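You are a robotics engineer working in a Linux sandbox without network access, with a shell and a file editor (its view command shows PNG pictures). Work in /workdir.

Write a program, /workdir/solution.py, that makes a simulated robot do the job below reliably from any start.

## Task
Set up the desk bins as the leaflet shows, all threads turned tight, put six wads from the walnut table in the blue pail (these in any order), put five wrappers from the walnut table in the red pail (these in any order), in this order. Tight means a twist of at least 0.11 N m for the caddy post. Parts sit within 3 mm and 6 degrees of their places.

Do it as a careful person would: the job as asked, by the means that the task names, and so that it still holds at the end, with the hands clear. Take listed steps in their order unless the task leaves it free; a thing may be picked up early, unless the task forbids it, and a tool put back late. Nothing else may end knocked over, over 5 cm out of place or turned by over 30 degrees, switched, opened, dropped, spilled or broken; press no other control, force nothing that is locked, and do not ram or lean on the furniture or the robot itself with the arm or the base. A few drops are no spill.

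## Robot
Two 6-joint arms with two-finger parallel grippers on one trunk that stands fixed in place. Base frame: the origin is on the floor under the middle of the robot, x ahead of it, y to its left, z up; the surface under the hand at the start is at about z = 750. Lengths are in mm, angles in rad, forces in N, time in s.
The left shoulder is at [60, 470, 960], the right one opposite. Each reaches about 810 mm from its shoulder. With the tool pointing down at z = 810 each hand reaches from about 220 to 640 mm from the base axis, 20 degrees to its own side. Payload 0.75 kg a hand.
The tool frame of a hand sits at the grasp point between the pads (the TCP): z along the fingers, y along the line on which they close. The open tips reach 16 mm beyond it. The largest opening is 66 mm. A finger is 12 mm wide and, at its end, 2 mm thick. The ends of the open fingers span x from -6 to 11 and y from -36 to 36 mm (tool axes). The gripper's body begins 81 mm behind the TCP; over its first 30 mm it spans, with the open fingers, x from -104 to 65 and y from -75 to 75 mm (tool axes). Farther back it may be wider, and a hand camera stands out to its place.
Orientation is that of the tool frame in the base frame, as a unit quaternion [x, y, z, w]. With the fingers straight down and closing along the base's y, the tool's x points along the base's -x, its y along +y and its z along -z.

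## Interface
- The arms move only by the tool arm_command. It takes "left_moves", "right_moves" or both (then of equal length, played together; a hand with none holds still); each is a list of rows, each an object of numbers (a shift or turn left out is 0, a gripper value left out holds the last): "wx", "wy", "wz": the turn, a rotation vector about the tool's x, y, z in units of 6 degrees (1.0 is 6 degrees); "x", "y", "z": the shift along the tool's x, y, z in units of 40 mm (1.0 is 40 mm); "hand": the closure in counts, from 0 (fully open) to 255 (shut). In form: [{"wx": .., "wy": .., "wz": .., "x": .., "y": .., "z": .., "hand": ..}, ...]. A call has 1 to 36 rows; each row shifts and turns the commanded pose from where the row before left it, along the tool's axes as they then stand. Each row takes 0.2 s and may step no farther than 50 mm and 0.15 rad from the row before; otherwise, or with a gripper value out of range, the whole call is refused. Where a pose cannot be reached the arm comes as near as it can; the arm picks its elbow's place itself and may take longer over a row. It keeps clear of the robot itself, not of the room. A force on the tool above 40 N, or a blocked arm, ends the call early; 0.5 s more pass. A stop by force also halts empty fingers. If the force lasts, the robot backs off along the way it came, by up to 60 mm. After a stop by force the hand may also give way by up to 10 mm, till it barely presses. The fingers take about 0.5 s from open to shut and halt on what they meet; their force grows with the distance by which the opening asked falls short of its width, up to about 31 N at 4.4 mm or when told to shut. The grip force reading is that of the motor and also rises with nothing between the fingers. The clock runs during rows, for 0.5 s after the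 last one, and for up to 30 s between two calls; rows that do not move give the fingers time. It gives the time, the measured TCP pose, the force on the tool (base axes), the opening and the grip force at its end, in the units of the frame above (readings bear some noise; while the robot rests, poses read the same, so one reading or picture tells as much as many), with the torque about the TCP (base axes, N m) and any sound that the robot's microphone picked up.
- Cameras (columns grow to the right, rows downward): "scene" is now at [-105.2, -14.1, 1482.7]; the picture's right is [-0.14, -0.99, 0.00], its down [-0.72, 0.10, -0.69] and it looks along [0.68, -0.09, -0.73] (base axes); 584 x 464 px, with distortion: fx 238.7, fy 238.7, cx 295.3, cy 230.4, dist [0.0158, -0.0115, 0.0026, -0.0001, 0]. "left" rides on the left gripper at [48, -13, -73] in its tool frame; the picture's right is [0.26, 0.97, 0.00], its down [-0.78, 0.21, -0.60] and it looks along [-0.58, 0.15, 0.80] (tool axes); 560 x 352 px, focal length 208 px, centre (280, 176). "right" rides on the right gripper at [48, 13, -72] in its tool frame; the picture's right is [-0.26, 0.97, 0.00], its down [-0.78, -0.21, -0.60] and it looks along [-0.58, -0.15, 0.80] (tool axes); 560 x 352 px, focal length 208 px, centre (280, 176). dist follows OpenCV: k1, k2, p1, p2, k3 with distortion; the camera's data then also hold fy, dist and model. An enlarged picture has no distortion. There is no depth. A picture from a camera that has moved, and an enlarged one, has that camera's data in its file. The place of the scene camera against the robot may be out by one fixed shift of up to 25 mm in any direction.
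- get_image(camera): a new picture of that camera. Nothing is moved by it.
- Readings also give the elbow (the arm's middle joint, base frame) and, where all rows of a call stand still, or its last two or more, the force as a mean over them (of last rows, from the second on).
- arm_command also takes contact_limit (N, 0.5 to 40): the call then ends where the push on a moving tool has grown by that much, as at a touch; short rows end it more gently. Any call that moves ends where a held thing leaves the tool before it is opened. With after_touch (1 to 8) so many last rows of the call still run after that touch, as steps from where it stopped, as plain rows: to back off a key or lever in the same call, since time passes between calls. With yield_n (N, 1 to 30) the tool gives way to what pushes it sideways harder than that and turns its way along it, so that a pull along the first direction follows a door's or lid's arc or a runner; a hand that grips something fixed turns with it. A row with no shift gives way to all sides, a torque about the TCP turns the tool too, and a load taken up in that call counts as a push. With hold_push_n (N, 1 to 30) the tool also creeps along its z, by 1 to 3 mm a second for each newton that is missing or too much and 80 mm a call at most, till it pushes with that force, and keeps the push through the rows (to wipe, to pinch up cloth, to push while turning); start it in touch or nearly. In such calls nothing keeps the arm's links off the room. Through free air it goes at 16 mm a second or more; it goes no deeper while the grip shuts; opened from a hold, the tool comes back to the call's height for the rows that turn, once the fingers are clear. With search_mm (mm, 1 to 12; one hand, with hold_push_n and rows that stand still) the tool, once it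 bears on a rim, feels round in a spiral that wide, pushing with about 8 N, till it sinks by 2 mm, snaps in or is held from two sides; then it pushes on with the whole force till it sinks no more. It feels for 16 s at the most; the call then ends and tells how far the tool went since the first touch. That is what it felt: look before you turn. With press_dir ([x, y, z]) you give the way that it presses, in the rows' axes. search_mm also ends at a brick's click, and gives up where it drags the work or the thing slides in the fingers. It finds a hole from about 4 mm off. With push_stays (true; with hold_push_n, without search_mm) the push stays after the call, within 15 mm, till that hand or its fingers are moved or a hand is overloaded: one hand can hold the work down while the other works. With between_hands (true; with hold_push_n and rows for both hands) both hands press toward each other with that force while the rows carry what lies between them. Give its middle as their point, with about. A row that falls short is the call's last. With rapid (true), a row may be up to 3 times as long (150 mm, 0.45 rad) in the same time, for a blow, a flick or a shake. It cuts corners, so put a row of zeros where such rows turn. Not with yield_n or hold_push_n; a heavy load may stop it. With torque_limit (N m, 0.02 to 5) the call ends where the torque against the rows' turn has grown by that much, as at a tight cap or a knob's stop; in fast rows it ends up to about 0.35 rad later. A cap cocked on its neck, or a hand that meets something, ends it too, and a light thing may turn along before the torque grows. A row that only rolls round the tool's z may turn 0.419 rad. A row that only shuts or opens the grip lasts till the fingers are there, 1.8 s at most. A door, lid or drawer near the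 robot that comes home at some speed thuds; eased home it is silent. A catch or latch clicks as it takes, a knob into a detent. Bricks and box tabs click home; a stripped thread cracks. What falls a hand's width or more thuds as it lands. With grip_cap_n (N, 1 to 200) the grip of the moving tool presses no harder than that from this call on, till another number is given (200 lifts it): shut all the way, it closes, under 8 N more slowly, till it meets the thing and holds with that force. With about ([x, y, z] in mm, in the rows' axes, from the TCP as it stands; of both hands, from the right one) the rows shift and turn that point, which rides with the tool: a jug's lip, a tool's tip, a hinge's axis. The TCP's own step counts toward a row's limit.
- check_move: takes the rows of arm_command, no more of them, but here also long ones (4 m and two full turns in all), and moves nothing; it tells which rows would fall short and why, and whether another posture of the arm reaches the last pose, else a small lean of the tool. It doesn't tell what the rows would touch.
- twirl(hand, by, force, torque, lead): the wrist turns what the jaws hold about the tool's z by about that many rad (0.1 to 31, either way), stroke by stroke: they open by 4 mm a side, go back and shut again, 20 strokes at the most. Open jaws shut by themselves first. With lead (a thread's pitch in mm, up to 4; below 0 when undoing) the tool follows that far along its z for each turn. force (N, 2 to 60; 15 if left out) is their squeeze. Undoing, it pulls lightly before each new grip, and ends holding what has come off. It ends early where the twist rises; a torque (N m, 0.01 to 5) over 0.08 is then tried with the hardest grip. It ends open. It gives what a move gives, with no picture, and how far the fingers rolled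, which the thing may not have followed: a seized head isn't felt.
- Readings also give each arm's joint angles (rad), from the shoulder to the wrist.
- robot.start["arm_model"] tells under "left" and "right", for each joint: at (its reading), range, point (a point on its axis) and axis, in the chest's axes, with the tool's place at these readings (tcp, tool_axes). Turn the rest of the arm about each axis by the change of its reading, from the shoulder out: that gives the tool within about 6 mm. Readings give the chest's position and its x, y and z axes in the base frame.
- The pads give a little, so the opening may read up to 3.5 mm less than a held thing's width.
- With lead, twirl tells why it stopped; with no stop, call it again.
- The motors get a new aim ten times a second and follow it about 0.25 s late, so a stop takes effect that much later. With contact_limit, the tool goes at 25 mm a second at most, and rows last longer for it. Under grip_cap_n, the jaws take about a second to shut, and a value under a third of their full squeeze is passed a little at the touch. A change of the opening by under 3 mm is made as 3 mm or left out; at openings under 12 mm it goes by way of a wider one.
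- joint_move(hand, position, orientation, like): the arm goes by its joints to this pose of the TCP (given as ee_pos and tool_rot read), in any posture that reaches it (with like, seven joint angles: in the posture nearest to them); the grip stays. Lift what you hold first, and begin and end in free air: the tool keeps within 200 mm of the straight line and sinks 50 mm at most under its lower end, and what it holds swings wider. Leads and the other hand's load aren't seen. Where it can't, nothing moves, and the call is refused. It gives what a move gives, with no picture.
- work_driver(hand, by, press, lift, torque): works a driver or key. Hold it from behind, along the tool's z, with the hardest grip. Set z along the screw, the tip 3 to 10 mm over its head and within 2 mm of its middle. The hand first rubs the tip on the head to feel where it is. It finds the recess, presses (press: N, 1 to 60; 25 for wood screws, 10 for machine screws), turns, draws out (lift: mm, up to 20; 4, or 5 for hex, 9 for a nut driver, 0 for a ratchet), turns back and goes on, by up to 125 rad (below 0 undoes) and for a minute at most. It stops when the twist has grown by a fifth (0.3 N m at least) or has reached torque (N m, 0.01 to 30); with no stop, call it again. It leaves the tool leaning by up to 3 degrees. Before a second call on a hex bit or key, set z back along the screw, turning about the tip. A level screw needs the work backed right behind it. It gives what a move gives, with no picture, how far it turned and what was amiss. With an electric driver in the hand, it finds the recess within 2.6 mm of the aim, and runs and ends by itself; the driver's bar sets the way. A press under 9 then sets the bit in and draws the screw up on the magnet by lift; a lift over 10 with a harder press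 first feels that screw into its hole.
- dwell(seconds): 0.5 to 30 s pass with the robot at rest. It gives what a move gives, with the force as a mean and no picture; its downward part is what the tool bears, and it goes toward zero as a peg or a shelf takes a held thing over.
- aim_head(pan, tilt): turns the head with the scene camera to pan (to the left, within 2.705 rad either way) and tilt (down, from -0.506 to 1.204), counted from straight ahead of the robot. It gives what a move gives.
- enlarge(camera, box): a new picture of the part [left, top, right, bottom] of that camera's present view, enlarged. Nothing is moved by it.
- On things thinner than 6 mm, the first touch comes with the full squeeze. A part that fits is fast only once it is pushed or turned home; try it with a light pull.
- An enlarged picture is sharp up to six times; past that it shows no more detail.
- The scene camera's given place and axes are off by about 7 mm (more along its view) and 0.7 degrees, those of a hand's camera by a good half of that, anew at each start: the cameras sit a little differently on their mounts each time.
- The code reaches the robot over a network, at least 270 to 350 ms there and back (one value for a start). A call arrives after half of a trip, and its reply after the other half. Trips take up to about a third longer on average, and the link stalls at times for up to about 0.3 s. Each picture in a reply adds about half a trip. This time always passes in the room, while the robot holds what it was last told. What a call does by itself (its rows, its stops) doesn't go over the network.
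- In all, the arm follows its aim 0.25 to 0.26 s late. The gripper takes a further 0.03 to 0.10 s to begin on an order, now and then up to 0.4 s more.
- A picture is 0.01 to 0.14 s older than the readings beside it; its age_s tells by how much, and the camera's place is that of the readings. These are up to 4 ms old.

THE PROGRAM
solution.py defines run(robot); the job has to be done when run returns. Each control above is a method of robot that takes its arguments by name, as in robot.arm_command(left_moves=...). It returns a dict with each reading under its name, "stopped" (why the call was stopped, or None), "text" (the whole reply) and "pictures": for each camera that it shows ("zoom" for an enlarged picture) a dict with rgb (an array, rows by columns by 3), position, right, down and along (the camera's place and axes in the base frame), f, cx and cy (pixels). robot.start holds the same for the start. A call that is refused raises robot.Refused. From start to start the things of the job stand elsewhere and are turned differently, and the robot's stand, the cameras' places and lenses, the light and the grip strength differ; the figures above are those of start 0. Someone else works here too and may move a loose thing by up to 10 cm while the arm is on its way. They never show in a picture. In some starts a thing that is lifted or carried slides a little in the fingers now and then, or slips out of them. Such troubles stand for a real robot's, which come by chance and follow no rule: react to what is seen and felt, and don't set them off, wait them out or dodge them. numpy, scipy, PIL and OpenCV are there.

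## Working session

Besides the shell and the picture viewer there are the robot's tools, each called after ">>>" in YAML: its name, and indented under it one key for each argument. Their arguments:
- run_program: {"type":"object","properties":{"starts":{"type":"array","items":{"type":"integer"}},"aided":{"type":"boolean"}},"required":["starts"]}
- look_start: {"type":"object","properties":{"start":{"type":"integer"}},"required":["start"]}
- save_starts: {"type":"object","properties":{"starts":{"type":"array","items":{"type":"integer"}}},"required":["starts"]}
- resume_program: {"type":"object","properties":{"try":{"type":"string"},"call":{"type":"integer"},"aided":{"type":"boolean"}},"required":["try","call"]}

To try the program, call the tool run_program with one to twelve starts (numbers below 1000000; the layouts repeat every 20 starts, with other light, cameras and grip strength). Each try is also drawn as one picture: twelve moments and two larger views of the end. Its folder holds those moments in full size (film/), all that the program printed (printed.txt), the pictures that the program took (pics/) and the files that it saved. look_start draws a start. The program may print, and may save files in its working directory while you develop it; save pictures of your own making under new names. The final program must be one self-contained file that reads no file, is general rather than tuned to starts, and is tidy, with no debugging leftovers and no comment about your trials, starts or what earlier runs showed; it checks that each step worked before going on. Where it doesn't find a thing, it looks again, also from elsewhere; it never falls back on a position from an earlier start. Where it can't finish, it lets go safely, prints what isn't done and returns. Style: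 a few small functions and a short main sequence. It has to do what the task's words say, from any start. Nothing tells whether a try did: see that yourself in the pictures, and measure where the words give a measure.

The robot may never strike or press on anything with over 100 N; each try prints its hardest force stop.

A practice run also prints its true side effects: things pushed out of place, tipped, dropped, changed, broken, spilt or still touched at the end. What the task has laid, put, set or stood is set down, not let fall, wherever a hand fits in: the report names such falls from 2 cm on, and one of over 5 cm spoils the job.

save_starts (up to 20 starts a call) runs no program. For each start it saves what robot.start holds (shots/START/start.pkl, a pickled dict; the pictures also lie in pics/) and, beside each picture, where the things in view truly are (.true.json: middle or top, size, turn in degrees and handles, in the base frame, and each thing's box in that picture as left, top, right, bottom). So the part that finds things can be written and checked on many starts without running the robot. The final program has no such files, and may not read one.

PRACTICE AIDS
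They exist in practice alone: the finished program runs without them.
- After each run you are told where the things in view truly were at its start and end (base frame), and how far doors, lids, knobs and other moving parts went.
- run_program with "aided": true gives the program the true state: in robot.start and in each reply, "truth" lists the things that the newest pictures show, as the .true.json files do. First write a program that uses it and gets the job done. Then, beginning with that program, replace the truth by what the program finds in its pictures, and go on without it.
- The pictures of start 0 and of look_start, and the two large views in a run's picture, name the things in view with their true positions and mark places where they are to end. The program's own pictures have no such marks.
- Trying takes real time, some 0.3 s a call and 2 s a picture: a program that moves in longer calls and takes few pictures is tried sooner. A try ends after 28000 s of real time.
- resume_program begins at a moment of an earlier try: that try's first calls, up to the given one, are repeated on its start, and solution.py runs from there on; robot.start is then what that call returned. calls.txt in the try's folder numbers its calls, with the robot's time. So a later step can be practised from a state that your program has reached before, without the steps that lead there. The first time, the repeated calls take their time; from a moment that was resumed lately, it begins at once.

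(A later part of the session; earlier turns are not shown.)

```bash
cd /workdir && cat dev/tail.py && cat dev/whole.py && cat dev/build.py && wc -l src/*
```

```text
# ================================================================ development hooks
import pickle, base64, zlib, time, traceback, functools
np.set_printoptions(suppress=True, linewidth=200, precision=1)
NAMES={'bin caddy':CADDY,'blue pail':BLUE_PAIL,'red pail':RED_PAIL,'caddy post':POST,'carrying knob':KNOB,'yellow pail ring':YELLOW_RING,'green pail ring':GREEN_RING,'blue sign':BLUE_SIGN,'red sign':RED_SIGN,'rack':RACK}
LOGF=open('trace.txt','w')
class Spy:
    def __init__(s,robot,n=0): s.r=robot;s.start=robot.start;s.Refused=robot.Refused;s.n=n;s.last=robot.start;s.truth=None
    def __getattr__(s,name):
        f=getattr(s.r,name)
        def call(**k):
            s.n+=1
            r=f(**k);s.last=r
            if r.get('truth') and r.get('pictures'): s.truth=r['truth']
            if name not in('enlarge','get_image','check_move'):
                side=k.get('hand') or ('left' if 'left_moves' in k else 'right');rows=k.get(side+'_moves',[])
                o={a:b for a,b in k.items() if a not in('left_moves','right_moves','hand','position','orientation')}
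                extra=[l for l in r['text'].split('\n') if not l.startswith(('stops so far','left joints','right joints','left_','right_','time_s','chest','head','truth'))]
                log(f"   {name[:5]} {side[0]} n={len(rows)} {o or ''} p={np.array(r[side+'_ee_pos'])} F={np.array(r[side+'_contact_force'])} w={r[side+'_grip_width']} T={r[side+'_wrist_torque'][2]} t={r['time_s']}",*[e[:260] for e in extra])
            return r
        return call
SPY=None
def log(*a): print(f'[{SPY.n}]',*a,file=LOGF,flush=True)
def say(*a): log('##',*a);print(f'[{SPY.n}]',*a)
def show(x):
    if isinstance(x,Part): return x.name
    if isinstance(x,Arm): return x.side
    if isinstance(x,np.ndarray) and x.shape==(4,4): return f"<{x[:3,3]} y{yaw_of(x)/DEG:.1f} t{min(tilt_of(x),np.pi-tilt_of(x))/DEG:.1f}>"
    if isinstance(x,np.ndarray): return str(x) if x.size<8 else f'a{x.shape}'
    if isinstance(x,(tuple,list)): return '('+','.join(show(y) for y in x[:4])+')'
    if isinstance(x,(float,np.floating)): return f'{x:.2f}'
    if isinstance(x,(int,str,bool,np.bool_)) or x is None: return str(x)
    return '.'
def traced(f,enter=False):
    @functools.wraps(f)
    def g(*a,**k):
        if enter: log('>',f.__name__,*[show(x) for x in a if not isinstance(x,Bench)])
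        t=time.process_time()
        try: r=f(*a,**k)
        except Trouble as e:
            log('!',f.__name__,e);raise
        if not enter or r is not None: log('=',f.__name__,*[show(x) for x in a if not isinstance(x,Bench)],'->',show(r),f'{time.process_time()-t:.1f}s')
        return r
    return g
_fit=fit
DUMP=[p.name for p in (*LOOSE,CADDY)]
def fit(sights,guess,*a,**k):
    pose,share=_fit(sights,guess,*a,**k)
    if isinstance(sights[0][1],Part):
        if sights[0][0].rgb.shape[1]<900:
            log('  fit',sights[0][1].name,show(pose),'d',change_between(guess,pose)/[1,1,1,DEG,DEG,DEG],f'share {share:.2f}')
            if DUMP and sights[0][1].name in DUMP: pickle.dump(([(v.pose,v.f,v.centre,cv2.imencode('.png',v.hidden)[1]) for v,_ in sights],guess,a,k),open(f'fit{SPY.n:04d}.pkl','wb'))
            for j,(v,part) in enumerate(sights):
                im=(255*(np.clip(v.rgb[:,:,::-1],0,255)/255.)**.7).astype(np.uint8);im[v.hidden>0]//=2
                for c,P,n in outline(v,part,pose):
                    for u in v.project(apply(pose,P)):
                        if np.all(abs(u)<3000): cv2.circle(im,tuple(int(round(q*16)) for q in u),9,(255,255,255),-1,cv2.LINE_AA,4)
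                cv2.imwrite(f'fit{SPY.n:04d}_{j}.jpg',im)
    return pose,share
_settle=Arm.settle
def settle(self,pose,*a,**k):
    n=SPY.n;d0=change_between(pose,self.pose)/[1,1,1,DEG,DEG,DEG];r=_settle(self,pose,*a,**k)
    log('  settle',d0,'->',change_between(pose,self.pose)/[1,1,1,DEG,DEG,DEG],SPY.n-n);t=self.trim.copy();_weigh(self);log('  trim',np.round(t[1:3]/DEG,2).tolist(),'obs',np.round(self.trim[1:3]/DEG,2).tolist());self.trim=t=settle
_weigh=Arm.weigh
def weigh(self):
    t=self.trim.copy();_weigh(self);log('  weigh',np.round(t[1:3]/DEG,2).tolist(),'->',np.round(self.trim[1:3]/DEG,2).tolist())
Arm.weigh=weigh
_isdown=is_down
def is_down(b,arm,place,h):
    r=_isdown(b,arm,place,h);log('  is_down',arm.load.name,r,f'{height_above(arm,place):.1f}<{h:.1f}',change_between(place,arm.pose@arm.load_pose)/[1,1,1,DEG,DEG,DEG],'w',arm.opening);return r
class Pk(pickle.Pickler):
    def persistent_id(s,o):
        if isinstance(o,Part): return next((('n',k) for k,v in NAMES.items() if v is o),('s',o.name,id(o)))
        if isinstance(o,Spy): return ('r',)
class Up(pickle.Unpickler):
    made={}
    def persistent_load(s,i):
        return NAMES[i[1]] if i[0]=='n' else SPY if i[0]=='r' else s.made.setdefault(i,scrap(i[1]))
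def checkpoint(b,tag):
    v=lambda w:dict(f=w.f,cx=w.centre[0]+.5,cy=w.centre[1]+.5,shape=w.rgb.shape,pose=w.pose)
    d={k:x for k,x in vars(b).items() if k not in('left','right','arms','wide','map')}
    d['wide']=v(b.wide);d['arms']=[dict(vars(a),wide=v(a.wide)) for a in b.arms]
    with open(f'state{SPY.n}.pkl','wb') as f: Pk(f).dump(d)
    log('checkpoint',tag,SPY.n)
def restore(blob):
    import io
    d=Up(io.BytesIO(zlib.decompress(base64.b64decode(blob)))).load()
    v=lambda w:View(dict(w,rgb=np.zeros(w['shape'],np.uint8)),w['pose'])
    b=Bench.__new__(Bench);arms=[]
    for x in d.pop('arms'):
        a=Arm.__new__(Arm);a.snapped=False;vars(a).update(x);a.wide=v(a.wide);a.read(SPY.start);arms.append(a)
    vars(b).update(d);b.wide=v(b.wide);b.left,b.right=b.arms=tuple(arms);b.map=None
    if not any(a.load for a in arms) and all(abs(a.home-a.angles).max()<.06 for a in arms): b.survey()
    return b
def begin(robot):
    global SPY
    SPY=Spy(robot,RESUME[0] if RESUME else 0)
    for n in TRACE:
        if n in globals(): globals()[n]=traced(globals()[n],True)
    return restore(RESUME[1]) if RESUME else Bench(SPY)
TRACE='hook_in lead_to sight_owl put_in screw_tight tighten put_aside calibrate close_in set_down release shift_to pick_for fetch_caddy clear_lane drag_once hand_over examine snap_home put_in_pail way_into take_litter recover look_down_on'.split()

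def steps(b,first,last=99):
    for name,f,*a in STEPS[first:last]:
        log('STEP',name);guarded(b,attempt,f,*a);checkpoint(b,name)
_attempt=attempt
def attempt(b,f,*a):
    @functools.wraps(f)
    def g(b,*a):
        try: return f(b,*a)
        except (Trouble,SPY.Refused) as e:
            say('trouble',f.__name__,*map(show,a),':',e);checkpoint(b,'trouble');raise
    return _attempt(b,g,*a)
_recover=recover
def recover(b):
    try: return _recover(b)
    except Trouble as e:
        say('trouble in recover:',e);raise
def guarded(b,f,*a):
    try: return f(b,*a)
    except Exception as e:
        say('FAILED',f.__name__,repr(e) if isinstance(e,Trouble) else traceback.format_exc()[-900:]);checkpoint(b,'failed');raise SystemExit
def run(robot):
  try:
    b=begin(robot);steps(b,FIRST);park(b);b.look(apply(b.poses[CADDY],b.shape(CADDY).corners));say('DONE')
  except SystemExit: pass
FIRST=0
#!/usr/bin/env python3
# build.py [experiment.py [runs/NNN_startS/stateK.pkl]]
import sys,glob,base64,zlib,re
s=''.join(open(f).read() for f in sorted(glob.glob('/workdir/src/*.py')))
if len(sys.argv)>1:
    r='None'
    if len(sys.argv)>2:
        r=repr((int(re.findall(r'state(\d+)',sys.argv[2])[0]),base64.b64encode(zlib.compress(open(sys.argv[2],'rb').read())).decode()))
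    s+=open('/workdir/dev/tail.py').read()+f'RESUME={r}\n'+open(sys.argv[1]).read()
open('/workdir/solution.py','w').write(s.rstrip()+'\n');compile(s,'s','exec')
  103 src/10_geometry.py
  130 src/20_shapes.py
  299 src/30_vision.py
  264 src/40_arm.py
  131 src/50_bench.py
  164 src/60_routes.py
  322 src/70_handling.py
   83 src/75_caddy.py
  280 src/80_steps.py
   94 src/85_litter.py
   79 src/90_main.py
 1949 total
```

```bash
cd /workdir && cat src/80_steps.py src/90_main.py
```

```text
# ---------------------------------------------------------------- the leaflet's steps

SEARCH = np.array([(0, 0), (0, 0), (1.5, 0), (-1.5, 0), (0, 1.5), (0, -1.5)])
STROKE, TIP = 2.85, 8 * DEG
PAIL_IN_WELL = replace(GRIPS['pail'].upright(), widths=(0.3, 16))
TIGHT, AMPLY_TIGHT = 0.16, 0.24  # N m; both leave room for the error of the reading


def seat(bench, part):
    return bench.poses[CADDY] @ SEATS[part]


def any_way_round(place):
    return place @ spin(Z, ALL_ROUND[::2])


def height_above(arm, place):
    """How far the highest point of the load's foot is above its place."""
    off = change_between(place, arm.pose @ arm.load_pose)
    return off[Z] + arm.load.radius * np.hypot(*off[3:5])


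def see_past_load(bench, arm, part):
    """A part's pose as both cameras show it past the loaded hand."""
    guess, shape = bench.poses[part], bench.shape(part)
    views = arm.look(apply(guess, shape.corners)), bench.look(apply(guess, shape.corners))
    for view in views:
        view.hidden |= cv2.dilate(view.silhouette(arm.load, arm.pose @ arm.load_pose), disc(7))
    pose, share = fit([(view, shape) for view in views], guess, ON_TABLE)
    if share < 0.45:
        raise Trouble(f'the {part.name} is no longer where it was')
    return pose


def check_caddy(bench, arm):
    """Looks where the caddy is; gives how it has moved."""
    before = bench.poses[CADDY]
    bench.place_caddy(see_past_load(bench, arm, CADDY))
    return bench.poses[CADDY] @ inverse(before)


def clear_of_knob(bench, place):
    return slide(*0.15 * (place - seat(bench, POST))[:2, 3]) @ place


def lift_off(bench, arm, place, above):
    arm.go(holding(arm, place, above), 6)
    arm.go(holding(arm, clear_of_knob(bench, place), above + 10), 6)


def measure_up(bench, arm, place, above):
    """Brings the load over its place on the caddy and measures both; gives that place as it is now seen."""
    park(bench)
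    travel(bench, arm, arm.angles_for(holding(arm, clear_of_knob(bench, place), above)))
    locate_load(bench, arm)
    place = check_caddy(bench, arm) @ place
    for pail, ring in RING_OF.items():
        if arm.load is ring:  # a pail has play in its well
            place = slide(*(see_past_load(bench, arm, pail) - place)[:2, 3]) @ place
    return place


def push_down(arm, place, above, force):
    """Lowers the load to so far above its place and then bears on it."""
    arm.go(holding(arm, place, above), 4)
    arm.follow([arm.angles_for(holding(arm, place, above))], 5, push=force)


def is_down(bench, arm, place, height):
    """Looks whether the load is over its place and less than so far above it."""
    locate_load(bench, arm, hidden_foot(arm.load))
    return height_above(arm, place) < height and distance(arm.pose @ arm.load_pose, place) < 6


def put_in(bench, arm, place, mouth):
    """Brings the load past the mouth of its seat, which is so far above its place; it tries round about if it bears on the rim.

    Gives the place where it has gone in.
    """
    for shift in SEARCH:
        place = measure_up(bench, arm, place, mouth + 16)
        aim = slide(*shift + bench.vary(0.5, 2)) @ place
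        arm.go(holding(arm, aim, mouth + 6))
        arm.settle(holding(arm, aim, mouth + 6))
        push_down(arm, aim, mouth - 5.5, 2)
        if is_down(bench, arm, aim, mouth - 1.5):
            return aim
        lift_off(bench, arm, aim, mouth + 6)
    raise Trouble(f'the {arm.load.name} does not go into its place')


def hook_in(bench, arm, place, mouth):
    """Puts the load in with its near end first, as a tipped edge finds a slot; then draws it to the slot's end and levels it."""
    to_hand = unit(inverse(arm.load_pose)[:3, 3] * [1, 1, 0])
    tipped = nudged(slide(z=arm.load.radius * TIP), np.r_[0, 0, 0, TIP * np.cross([0, 0, 1], to_hand)])
    entry, drawn = slide(*-3.9 * to_hand) @ tipped, slide(*2.5 * to_hand)
    place = put_in(bench, arm, place @ entry, mouth) @ inverse(entry)
    arm.go(holding(arm, place @ drawn @ tipped, mouth - 6), 3)
    arm.go(holding(arm, place @ drawn, mouth - 6), 3)
    return place


def snap_home(arm, tool):
    """Bears down from this pose ever harder; tells whether a snap was heard."""
    for force in (12, 18, 24, 30, 35):
        if arm.snapped or arm.follow([arm.angles_for(tool)], 5, push=force):
            break
    arm.relax()
    return arm.snapped


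def let_go(bench, arm):
    """Lets go of the load and looks whether it has stayed in its seat."""
    part = arm.load
    release(bench, arm, grips_of(part).opening)
    bench.mounted.add(part)
    park(bench)
    bench.survey()
    pose = match(bench.look(apply(seat(bench, part), part.corners)), bench.shape(part), seat(bench, part))
    if pose is None or distance(pose, seat(bench, part)) > 6:
        bench.mounted.remove(part)
        raise Trouble(f'the {part.name} has not stayed in its seat')


def stand_in(bench, arm, places, mouth, enter=put_in):
    """Puts the load in its seat and lets go once it is seen to be down."""
    place = enter(bench, arm, best_place(bench, arm, places), mouth)
    push_down(arm, place, 1, 0)
    if not is_down(bench, arm, place, 9):
        lift_off(bench, arm, place, mouth + 8)
        raise Trouble(f'the {arm.load.name} does not go all the way down')
    let_go(bench, arm)


def shift_grip(arm):
    arm.grip(36)
    arm.roll(-STROKE, 0.4)
    if arm.grip(0) < GRIPS['post'].widths[0]:
        arm.load = None
        arm.back_out(66)
        raise Trouble('the fingers have lost the post')


def tighten(arm, friction):
    """Turns on in small steps while it bears down, so that the caddy stays; gives the highest twist that has lasted."""
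    arm.go(slide(z=-1) @ arm.pose, 4, push=8)
    twists, lasting = [0, 0, 0], 0
    while len(twists) < 23 and lasting < AMPLY_TIGHT:
        arm.roll(arm.aim[5] + 0.04, 0.04)
        twists.append(arm.twist - friction)
        lasting = max(lasting, np.mean(twists[-4:]))
    arm.relax()
    return lasting


def screw_tight(arm):
    """Turns the load clockwise, stroke by stroke, till the twist is well above that of the wrist's own friction."""
    friction = []
    for _ in range(20):
        if not arm.roll(STROKE, 0.3, torque_limit=0.06):
            friction.append(arm.twist)
        else:
            if arm.angles[5] > STROKE - 1.3:
                shift_grip(arm)
            if tighten(arm, max(np.median(friction or 0.08), 0)) > TIGHT:
                return
        if arm.angles[5] > STROKE - 0.5:
            shift_grip(arm)
    raise Trouble('the post does not come tight')


def arm_to_mount(bench, part):
    """The arm that holds the part, or is nearer to its seat, or to the part itself where that hardly differs."""
    return min(bench.arms, key=lambda arm: -1 if arm.load is part else distance(arm.shoulder, seat(bench, part))
               + 0.15 * distance(arm.shoulder, bench.poses.get(part, seat(bench, part))))


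def mount_post(bench):
    arm, grips = bench.right, GRIPS['post'].upright()
    if POST not in bench.mounted:
        pick_for(bench, POST, grips, arm, any_way_round(seat(bench, POST)))
        places = seat(bench, POST) @ spin(Z, np.arange(0, 360, 5) * DEG)
        place = put_in(bench, arm, places[abs(arm.angles_for(holding(arm, places))[:, 5] + STROKE - 0.2).argmin()], 19)
        push_down(arm, place, 6, 3)
        bench.mounted.add(POST)
    elif arm.load is not POST:
        choice = choose(bench, POST, grips, [arm])
        if not (choice and close_in(bench, arm, POST, grips, choice[1])):
            raise Trouble('the post cannot be taken again')
    screw_tight(arm)
    let_go(bench, arm)


def mount_knob(bench):
    arm, places = arm_to_mount(bench, KNOB), any_way_round(seat(bench, KNOB))
    pick_for(bench, KNOB, GRIPS['knob'], arm, places)
    arm.snapped = False
    place = put_in(bench, arm, best_place(bench, arm, places), 12)
    if not snap_home(arm, holding(arm, place)):
        lift_off(bench, arm, place, 15)
        raise Trouble('the knob does not snap home')
    let_go(bench, arm)


def sight_owl(bench, pail):
    """Measures a pail's pose with its yaw; an owl that does not show is taken to be on the far side."""
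    view = bench.look(apply(bench.poses[pail], pail.corners))
    pose, share = fit([(view, bench.shape(pail))], bench.poses[pail], ON_TABLE)
    if share < 0.5:
        raise Trouble(f'the {pail.name} is no longer where it was')
    owl = find_owl(view, pose)
    bench.poses[pail] = pose @ spin(Z, np.pi / 2 - yaw_of(pose)) if owl is None else owl
    return owl is not None


def mount_pail(bench, pail):
    arm, grips, places = arm_to_mount(bench, pail), GRIPS['pail'], any_way_round(seat(bench, pail))
    if pail in bench.poses and sight_owl(bench, pail) and choose(bench, pail, grips, [arm], places[:1]):
        places = places[:1]
    pick_for(bench, pail, grips, arm, places)
    stand_in(bench, arm, places, WELL_TOP - PLATE)


def face_front(bench, pail, slack):
    """Turns the pail in its well till its owl looks to the front."""
    for _ in range(8):
        park(bench)
        seen = sight_owl(bench, pail)
        turn = wrap(yaw_of(seat(bench, pail)) - yaw_of(bench.poses[pail])) if seen else 90 * DEG
        if abs(turn) < slack:
            return
        slack = 2.5 * DEG
        for share in (1, 0.5):
            if lead_to(bench, pail, PAIL_IN_WELL, bench.poses[pail] @ spin(Z, share * turn)):
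                break
    raise Trouble(f"the {pail.name}'s owl does not come to the front")


def owls_to_front(bench, slack):
    for pail in (BLUE_PAIL, RED_PAIL):
        face_front(bench, pail, slack)


def lay_ring(bench, ring):
    arm, places = arm_to_mount(bench, ring), any_way_round(seat(bench, ring))
    pick_for(bench, ring, GRIPS['ring'], arm, places)
    stand_in(bench, arm, places, 12)


def press_ring(bench, ring):
    """The open fingers go into the ring as a cone, so that they push it straight down."""
    arm = arm_to_mount(bench, ring)
    tools = seat(bench, ring) @ from_above(all_round(0, -3)[:12], np.zeros(1))
    angles = arm.angles_for(tools)
    gaps = bench.room(dict.fromkeys((ring, BLUE_PAIL, RED_PAIL))).clearance(arm, angles, 66, enough=15)
    tool = tools[np.argmax(gaps / 15 + np.minimum(leeway(angles), 0.3) - 0.05 * abs(angles[:, 5] - arm.angles[5]))]
    arm.grip(66)
    travel(bench, arm, arm.angles_for(tool @ slide(z=-45)))
    examine(bench, arm, ring)
    tool = bench.poses[ring] @ inverse(seat(bench, ring)) @ tool
    arm.snapped = False
    arm.go(tool, 6)
    snapped = snap_home(arm, tool)
    arm.grip(45)
    arm.go(tool @ slide(z=-50))
    if not snapped:
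        raise Trouble(f'the {ring.name} does not snap home')


def mount_sign(bench, sign):
    """The right hand takes it from the rack; the left one puts the blue sign in, as only it has room there."""
    arm, place = bench.left if sign is BLUE_SIGN else bench.right, seat(bench, sign)
    meeting = seat(bench, POST) @ slide(0, -70, 205)
    if arm.load is not sign:
        pick_for(bench, sign, GRIPS['sign'], bench.right, (meeting if arm is bench.left else place)[None])
    if arm.load is not sign:
        hand_over(bench, bench.right, arm, sign_grips(-1), meeting, place)
    stand_in(bench, arm, [place], SLOT_TOP - PLATE, hook_in)


# ---------------------------------------------------------------- the job

TRIES = 12


def recover(bench):
    """Feels what the hands still hold, takes the empty ones aside and looks at the table anew.

    A part that has failed twice in the same grip is set down, to be taken afresh.
    """
    for arm in bench.arms:
        if arm.load and arm.grip(0) < grips_of(arm.load).widths[0]:
            arm.load = None
    park(bench)
    bench.survey()
    for arm in bench.arms:
        if arm.load and not arm.load.sunk and bench.failures % 3 == 2:
            put_aside(bench, arm)


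def attempt(bench, step, *arguments):
    for bench.failures in range(TRIES):
        try:
            if bench.failures:
                recover(bench)
            return step(bench, *arguments)
        except (Trouble, bench.robot.Refused) as trouble:
            last = trouble
    raise Trouble(last)


def withdraw(bench):
    """Sets down what the hands still hold and takes them clear."""
    for arm in bench.arms:
        with contextlib.suppress(Trouble, bench.robot.Refused):
            if arm.load is CADDY or arm.load in bench.mounted:
                release(bench, arm, grips_of(arm.load).opening)
            elif arm.load:
                put_aside(bench, arm)
    with contextlib.suppress(Trouble, bench.robot.Refused):
        park(bench)


def refine_calibration(bench):
    for arm in bench.arms:
        calibrate(bench, arm, 5, 40)


STEPS = (('look round', get_ready),
         ('bring the caddy within reach', fetch_caddy),
         ('calibrate the arms', refine_calibration),
         ('screw the post tight', mount_post),
         ('snap the knob on', mount_knob),
         ('put the blue pail in', mount_pail, BLUE_PAIL),
         ('put the red pail in', mount_pail, RED_PAIL),
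         ('turn the owls to the front', owls_to_front, 2.5 * DEG),
         ('lay the yellow ring on', lay_ring, YELLOW_RING),
         ('snap the yellow ring home', press_ring, YELLOW_RING),
         ('lay the green ring on', lay_ring, GREEN_RING),
         ('snap the green ring home', press_ring, GREEN_RING),
         ('check the owls', owls_to_front, 3.5 * DEG),
         ('put the red sign in', mount_sign, RED_SIGN),
         ('put the blue sign in', mount_sign, BLUE_SIGN),
         ('check the owls again', owls_to_front, 4 * DEG),
         *((f'put wad {k + 1} in the blue pail', bin_piece, 'wad', BLUE_PAIL) for k in range(6)),
         ('check for stray wads', bin_strays, 'wad', BLUE_PAIL),
         *((f'put wrapper {k + 1} in the red pail', bin_piece, 'wrapper', RED_PAIL) for k in range(5)),
         ('check for stray wrappers', bin_strays, 'wrapper', RED_PAIL))


def run(robot):
    bench = Bench(robot)
    for number, (_, step, *arguments) in enumerate(STEPS):
        try:
            attempt(bench, step, *arguments)
        except Trouble as trouble:
            print(f'Stopped, as {trouble}. Not done:', '; '.join(name for name, *_ in STEPS[number:]))
            break
    withdraw(bench)
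```

```bash
cd /workdir && cat src/40_arm.py
```

```text
# ---------------------------------------------------------------- the arms

UPPER_ARM, FOREARM, HAND = 305.9, 300.0, 199.7
JOINT_AXES = (Z, Y, Y, Z, Y, Z)
LOWEST = np.array([-2.2, -1.2, 0.36, -2.4, 0.25, -3.04])
HIGHEST = np.array([2.2, 1.39, 2.6, 2.4, 2.10, 3.04])
DOWN = spin(Y, np.pi)
STICTION = np.array([0.16, 0.7, 0.4, 0.16, 0.22, 0.18]) * DEG  # how far each joint trails its command
STIFFNESS = np.array([61, 252, 240, 47, 135, 30]) * 1000  # N mm/rad
SWAY = np.outer([-2.2, 2, -1.8, 1.6, -1.4, 1.2, -1, 0.8, -0.6, 0.4, 0], STICTION * [1, 1, -1, 1, 1, 1])
ERROR_SPREAD = np.r_[np.array([0.7, 0.7, 0.9, 2.5, 2.5, 3.5]) * DEG,  # offsets of the joints
                     12, 12, 10, 0.5 * DEG, 0.5 * DEG,  # place of the shoulder
                     0.4, 0.4, 0.8, 0.2 * DEG, 0.2 * DEG, 0.2 * DEG]  # place of the camera
FINGER = np.array([(16, -3.5, 8, 0, 2), (-20, -14, 16, 3, 18), (-47, -26, 26, 5, 28), (-80, -26, 26, 5, 28)])  # z, xs, ys
HAND_BOXES = (((-20, 35), (-75, 75), (-115, -79)), ((35, 65), (-38, 38), (-105, -72)),
              ((-104, -20), (-38, 38), (-160, -105)), ((-38, 38), (-38, 38), (-200, -115)))


def joint_frames(angles):
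    """The frames of the six joints and of the tool, seen from the shoulder."""
    frames, pose = [], np.eye(4)
    for k, (axis, length) in enumerate(zip(JOINT_AXES, (0, UPPER_ARM, FOREARM, 0, 0, HAND))):
        frames.append(pose @ spin(axis, angles[..., k]))
        pose = frames[-1] @ slide(z=length)
    return frames + [pose]


def joint_angles(tool, least_bend=0.0):
    """The angles that give the tool this pose, seen from the shoulder; a stretched arm where it is too far."""
    x, y, z = np.moveaxis(tool[..., :3, 3] - HAND * tool[..., :3, 2], -1, 0)
    bend = np.arccos(np.clip((x * x + y * y + z * z - UPPER_ARM ** 2 - FOREARM ** 2) / (2 * UPPER_ARM * FOREARM), -1, 1))
    swing, bend = np.arctan2(y, x), np.maximum(bend, least_bend)
    lift = np.arctan2(np.hypot(x, y), z) - np.arctan2(FOREARM * np.sin(bend), UPPER_ARM + FOREARM * np.cos(bend))
    wrist = spin(Y, -lift - bend) @ spin(Z, -swing) @ tool
    return np.stack([swing, lift, bend, np.arctan2(wrist[..., 1, 2], wrist[..., 0, 2]),
                     np.arccos(np.clip(wrist[..., 2, 2], -1, 1)), np.arctan2(wrist[..., 2, 1], -wrist[..., 2, 0])], -1)


def droop(angles):
    """How far the arm's weight pulls each joint from its command."""
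    outreach = np.linalg.norm(joint_frames(angles)[-1][..., :2, 3], axis=-1)
    return (np.array([0, 0.1, 0.35, 0, 0, 0]) + np.multiply.outer(outreach, [0, 0.0019, 0, 0, 0, 0])) * DEG


def leeway(angles):
    """How far the joints are from the nearest end of their ranges."""
    return np.minimum(angles - LOWEST, HIGHEST - angles).min(-1)


def paced(aims, speed):
    """Joint angles along a path through the aims, for each row of at most so many mm."""
    aims = np.vstack([np.linspace(a, b, 2 + int(abs(b - a).max() / 0.02))[:-1] for a, b in zip(aims, aims[1:])] + [aims[-1]])
    poses = joint_frames(aims)[-1]
    steps = change_between(poses[:-1], poses[1:])
    spent = np.cumsum(np.maximum(np.linalg.norm(steps[:, :3], axis=1) / speed, np.linalg.norm(steps[:, 3:], axis=1) / 0.14))
    marks = np.linspace(0, spent[-1], 2 + int(spent[-1]))[1:]
    return np.stack([np.interp(marks, np.r_[0, spent], column) for column in aims.T], 1)


def finger_points(opening, side, depths=(16, 9, 2, -6, -14, -23, -34, -47, -63, -80)):
    sections = np.stack([np.interp(np.negative(depths), -FINGER[:, 0], column) for column in FINGER.T], 1)
    points = np.vstack([block((left, (left + right) / 2, right), (inner, outer), (z,)) for z, left, right, inner, outer in sections])
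    return (points + [0, opening / 2, 0]) * [1, side, 1]


def finger_edges(view, opening, pose):
    """The outline of the fingertips in the hand's camera; pose is that of the tool, taken about the camera."""
    lines = (((13.9, 13.7, -11), (8.85, 2.8, 14.2), 12), ((6.6, 0, 16), (-2, 0, 16), 6), ((-1.8, 0.07, 14.2), (-13.9, 3.4, -20), 12))
    for (start, end, count), side in itertools.product(lines, (1, -1)):
        points = (np.linspace(start, end, count) + [0, opening / 2, 0]) * [1, side, 1] - view.pose[:3, 3]
        along = unit(np.gradient(view.project(apply(pose, points)), axis=0))
        yield 'any', points, along @ [[0, 1], [-1, 0]]


def camera_pose(picture):
    return frame(picture['position'], np.stack([picture['right'], picture['down'], picture['along']], 1))


def zoom(robot, camera, wide, pixels, margin=8):
    """An enlarged picture that holds these pixels of the camera's wide view."""
    size = np.array(wide.rgb.shape[1::-1], float)
    pixels = np.clip(pixels + 0.5, 0, size)
    extent = size * np.clip(((np.ptp(pixels, axis=0) + 2 * margin) / size).max(), 0.07, 1)
    corner = np.clip((pixels.min(0) + pixels.max(0) - extent) / 2, 0, size - extent)
    return robot.enlarge(camera=camera, box=[*map(float, corner), *map(float, corner + extent)])['pictures']['zoom']


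class Arm:
    """Moves an arm to true poses, making up for its calibrated errors and for the friction in its joints."""

    def __init__(self, robot, side):
        self.robot, self.side, self.sign = robot, side, 1 if side == 'left' else -1
        self.shoulder = slide(60, 470 * self.sign, 960)
        self.given_mount = frame((48.1, -12.7 * self.sign, -72.7), np.transpose(
            [[0.256 * self.sign, 0.9666, 0], [-0.7755, 0.2054 * self.sign, -0.597], [-0.5772, 0.1528 * self.sign, 0.8022]]))
        self.mount = self.given_mount
        self.wide = View(robot.start['pictures'][side], self.mount)
        self.error, self.sightings = np.zeros(len(ERROR_SPREAD)), []
        self.home = joint_angles(slide(220, 50 * self.sign, 120) @ DOWN)
        self.load, self.load_pose = None, None  # the part in the hand and its pose in the tool's frame
        self.snapped = False
        self.read(robot.start)
        self.aim, self.trim = self.angles - droop(self.angles), np.zeros(6)  # the command, and what it needs beyond the droop

    def read(self, reply):
        tool = frame(reply[f'{self.side}_ee_pos'], Rotation.from_quat(reply[f'{self.side}_tool_rot']).as_matrix())
        self.angles = joint_angles(inverse(self.shoulder) @ tool)
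        self.opening, self.force = reply[f'{self.side}_grip_width'], np.array(reply[f'{self.side}_contact_force'])
        self.twist = reply[f'{self.side}_wrist_torque'][Z]
        self.snapped |= 'snap' in str(reply.get('heard'))
        return reply

    def true_frames(self, angles, error=None):
        error = self.error if error is None else error
        base = nudged(self.shoulder, np.r_[error[6:11], 0])
        return [base @ pose for pose in joint_frames(angles + error[:6])]

    def angles_for(self, pose, least_bend=0.0):
        base = nudged(self.shoulder, np.r_[self.error[6:11], 0])
        return joint_angles(inverse(base) @ pose, least_bend) - self.error[:6]

    def bearing(self, pose):
        return np.arctan2(pose[..., 1, 3] - self.shoulder[1, 3], pose[..., 0, 3] - self.shoulder[0, 3])

    @property
    def pose(self):
        return self.true_frames(self.angles)[-1]

    def command(self, rows, **options):
        reply = self.read(self.robot.arm_command(**{f'{self.side}_moves': rows}, **options))
        if reply['stopped'] or 'out of reach' in reply['text']:
            self.aim = self.angles - droop(self.angles) + self.trim
        if self.load and 'left the tool' in str(reply['stopped']):
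            name, self.load = self.load.name, None
            self.back_out(min(self.opening + 16, 66))
            raise Trouble(f'the {name} has slipped out of the fingers')
        return reply

    def send(self, aims, **options):
        """Runs the command through these joint angles, one to a row; gives why it was stopped, or None."""
        poses = joint_frames(np.vstack([self.aim, aims]))[-1]
        steps = change_between(np.eye(4), inverse(poses[:-1]) @ poses[1:]) / np.repeat([40, 6 * DEG], 3)
        rows = [dict(zip(('x', 'y', 'z', 'wx', 'wy', 'wz'), map(float, step))) for step in steps]
        for first in range(0, len(rows), 36):
            reply = self.command(rows[first:first + 36], **options)
            if reply['stopped'] or 'out of reach' in reply['text']:
                return reply['stopped'] or 'out of reach'
        self.aim = aims[-1]
        return None

    def give(self, force):
        """How far the joints give under this force on the tool."""
        *joints, tool = self.true_frames(self.angles)
        levers = [np.cross(joint[:3, axis], tool[:3, 3] - joint[:3, 3]) for joint, axis in zip(joints, JOINT_AXES)]
        return np.array(levers) @ force / STIFFNESS

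    def weigh(self):
        """Takes the trim of the two joints that bear the arm from the force reading."""
        self.trim[1:3] = (self.aim + self.give(self.force) + droop(self.angles) - self.angles)[1:3]

    def follow(self, path, speed=40, push=0.0, **options):
        """Moves through a list of joint angles at so many mm a row; the command leads each joint by its friction."""
        path = np.vstack([self.angles, path])
        lead = self.trim - droop(path[1:]) + STICTION * np.tanh(np.diff(path, axis=0) / (0.1 * DEG)) - self.give([0, 0, push])
        aims = np.vstack([self.aim, np.stack([path[:-1] + lead, path[1:] + lead], 1).reshape(-1, 6)])
        return self.send(paced(aims, speed), **options)

    def line(self, start, end):
        """The joint angles along the straight line between two poses, or as near to it as the arm reaches."""
        change = change_between(start, end)
        count = 2 + int(max(np.linalg.norm(change[:3]) / 20, np.linalg.norm(change[3:]) / 0.15))
        return self.angles_for(np.array([nudged(start, change * share) for share in np.linspace(0, 1, count)]), LOWEST[2] - 0.06)

    def go(self, pose, speed=15, **options):
        return self.follow(self.line(self.pose, pose)[1:], speed, **options)

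    def settle(self, pose, tolerance=0.9, tries=3):
        """Corrects the command until the tool has come to this pose; a fading sway frees the joints from their friction."""
        goal = self.angles_for(pose, LOWEST[2] - 0.06)
        for _ in range(tries):
            off = change_between(self.pose, pose)
            if max(*abs(off[:3] / [1, 1, 2]), 100 * np.linalg.norm(off[3:])) < tolerance or self.send(goal - droop(goal) + self.trim + SWAY):
                break
            self.trim = self.trim + 0.7 * (goal - self.angles)

    def roll(self, angle, step, **options):
        """Turns the last joint alone to this angle, by so much a row."""
        aims = np.linspace(self.aim, np.r_[self.aim[:5], angle], 2 + int(abs(angle - self.aim[5]) / step))
        return self.send(np.vstack([aims[1:], aims[-1]]), **options)

    def relax(self):
        """Takes the command back to where the tool is, so that it presses on nothing; the last joint keeps its aim."""
        self.weigh()
        self.send(paced(np.array([self.aim, np.r_[(self.angles - droop(self.angles) + self.trim)[:5], self.aim[5]]]), 20))

    def grip(self, opening, **options):
        """Opens the fingers that far; 0 shuts them on what lies between."""
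        if opening == 0 or abs(opening - self.opening) > 2:
            self.command([{'hand': float(np.interp(opening, (0, 19, 35, 50, 66), (255, 180, 120, 60, 0)))}], **options)
        return self.opening

    def back_out(self, opening):
        self.grip(opening)
        self.go(self.pose @ slide(z=-45))

    def rest_at(self, angles):
        """Ends a move with a joint move, after which the commanded pose is known again."""
        tool = self.shoulder @ joint_frames(angles)[-1]
        with contextlib.suppress(self.robot.Refused):
            self.read(self.robot.joint_move(hand=self.side, position=tool[:3, 3].tolist(),
                                            orientation=Rotation.from_matrix(tool[:3, :3]).as_quat().tolist()))
            self.aim, self.trim = angles, np.zeros(6)

    def hide(self, view, whole_arm=False):
        """Marks where the fingers, or all of the arm, stand in a view."""
        for side in (1, -1):
            fingers = finger_points(self.opening - 1.6, side, (16, -20, -48)) * [1.1, 1.04, 1.03]
            view.cover(apply(self.pose, fingers), view.hidden)
        if whole_arm:
            frames = self.true_frames(self.angles)
            for pose, box in [(frames[-1], box) for box in HAND_BOXES] + [(frames[2], ((-42, 42), (-42, 42), (0, FOREARM + 40)))]:
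                view.cover(apply(pose, block(*box)), view.hidden)
        return view

    def look(self, points):
        """An enlarged view of these points from the hand's camera."""
        picture = zoom(self.robot, self.side, self.wide, self.wide.project(apply(inverse(self.pose), points)))
        self.angles = joint_angles(inverse(self.shoulder) @ camera_pose(picture) @ inverse(self.given_mount))
        return self.hide(View(picture, self.pose @ nudged(self.mount, self.error[11:])))

    def find_fingers(self):
        """Finds where the camera sits on the hand, from its pictures of the fingertips."""
        sights = []
        for opening in (36, 50, 66):
            self.grip(opening)
            picture = zoom(self.robot, self.side, self.wide, self.wide.project(block((-15, 20), (-46, 46), (-5, 16))))
            sights.append((View(picture, self.given_mount), self.opening))
        self.mount = fit_mount(sights, self.given_mount)

    def calibrate(self):
        """Fits the arm's errors to all sightings: joint angles, a landmark's pose in the camera and its true pose."""
        angles, seen, true = map(np.array, zip(*self.sightings))

        def misses(scaled):
            error = scaled * ERROR_SPREAD
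            off = change_between(true, self.true_frames(angles, error)[-1] @ nudged(self.mount, error[11:]) @ seen)
            return np.r_[(off / [0.6, 0.6, 0.8, 0.3 * DEG, 0.3 * DEG, 0.15 * DEG]).ravel(), scaled]

        self.error = least_squares(misses, self.error / ERROR_SPREAD, loss='soft_l1', f_scale=1.5).x * ERROR_SPREAD


def fit_mount(sights, mount):
    guess = slide(*mount[:3, 3])
    shifts = block(*[np.arange(-11, 11.1)] * 3)
    scores = 0
    for view, opening in sights:
        for _, points, normals in finger_edges(view, opening, guess):
            pixels = view.project(apply(guess, points[::2]) + shifts[:, None])
            step = sample(view.rgb, pixels + 4 * normals[::2]) - sample(view.rgb, pixels - 4 * normals[::2])
            scores = scores + np.minimum(np.linalg.norm(step, axis=2), 25).sum(1)
    found, share = fit(sights, slide(*shifts[scores.argmax()]) @ guess, np.repeat([3, 0.15 * DEG], 3), (1.5, 1, 0.6), finger_edges)
    return guess @ inverse(found) @ mount
```

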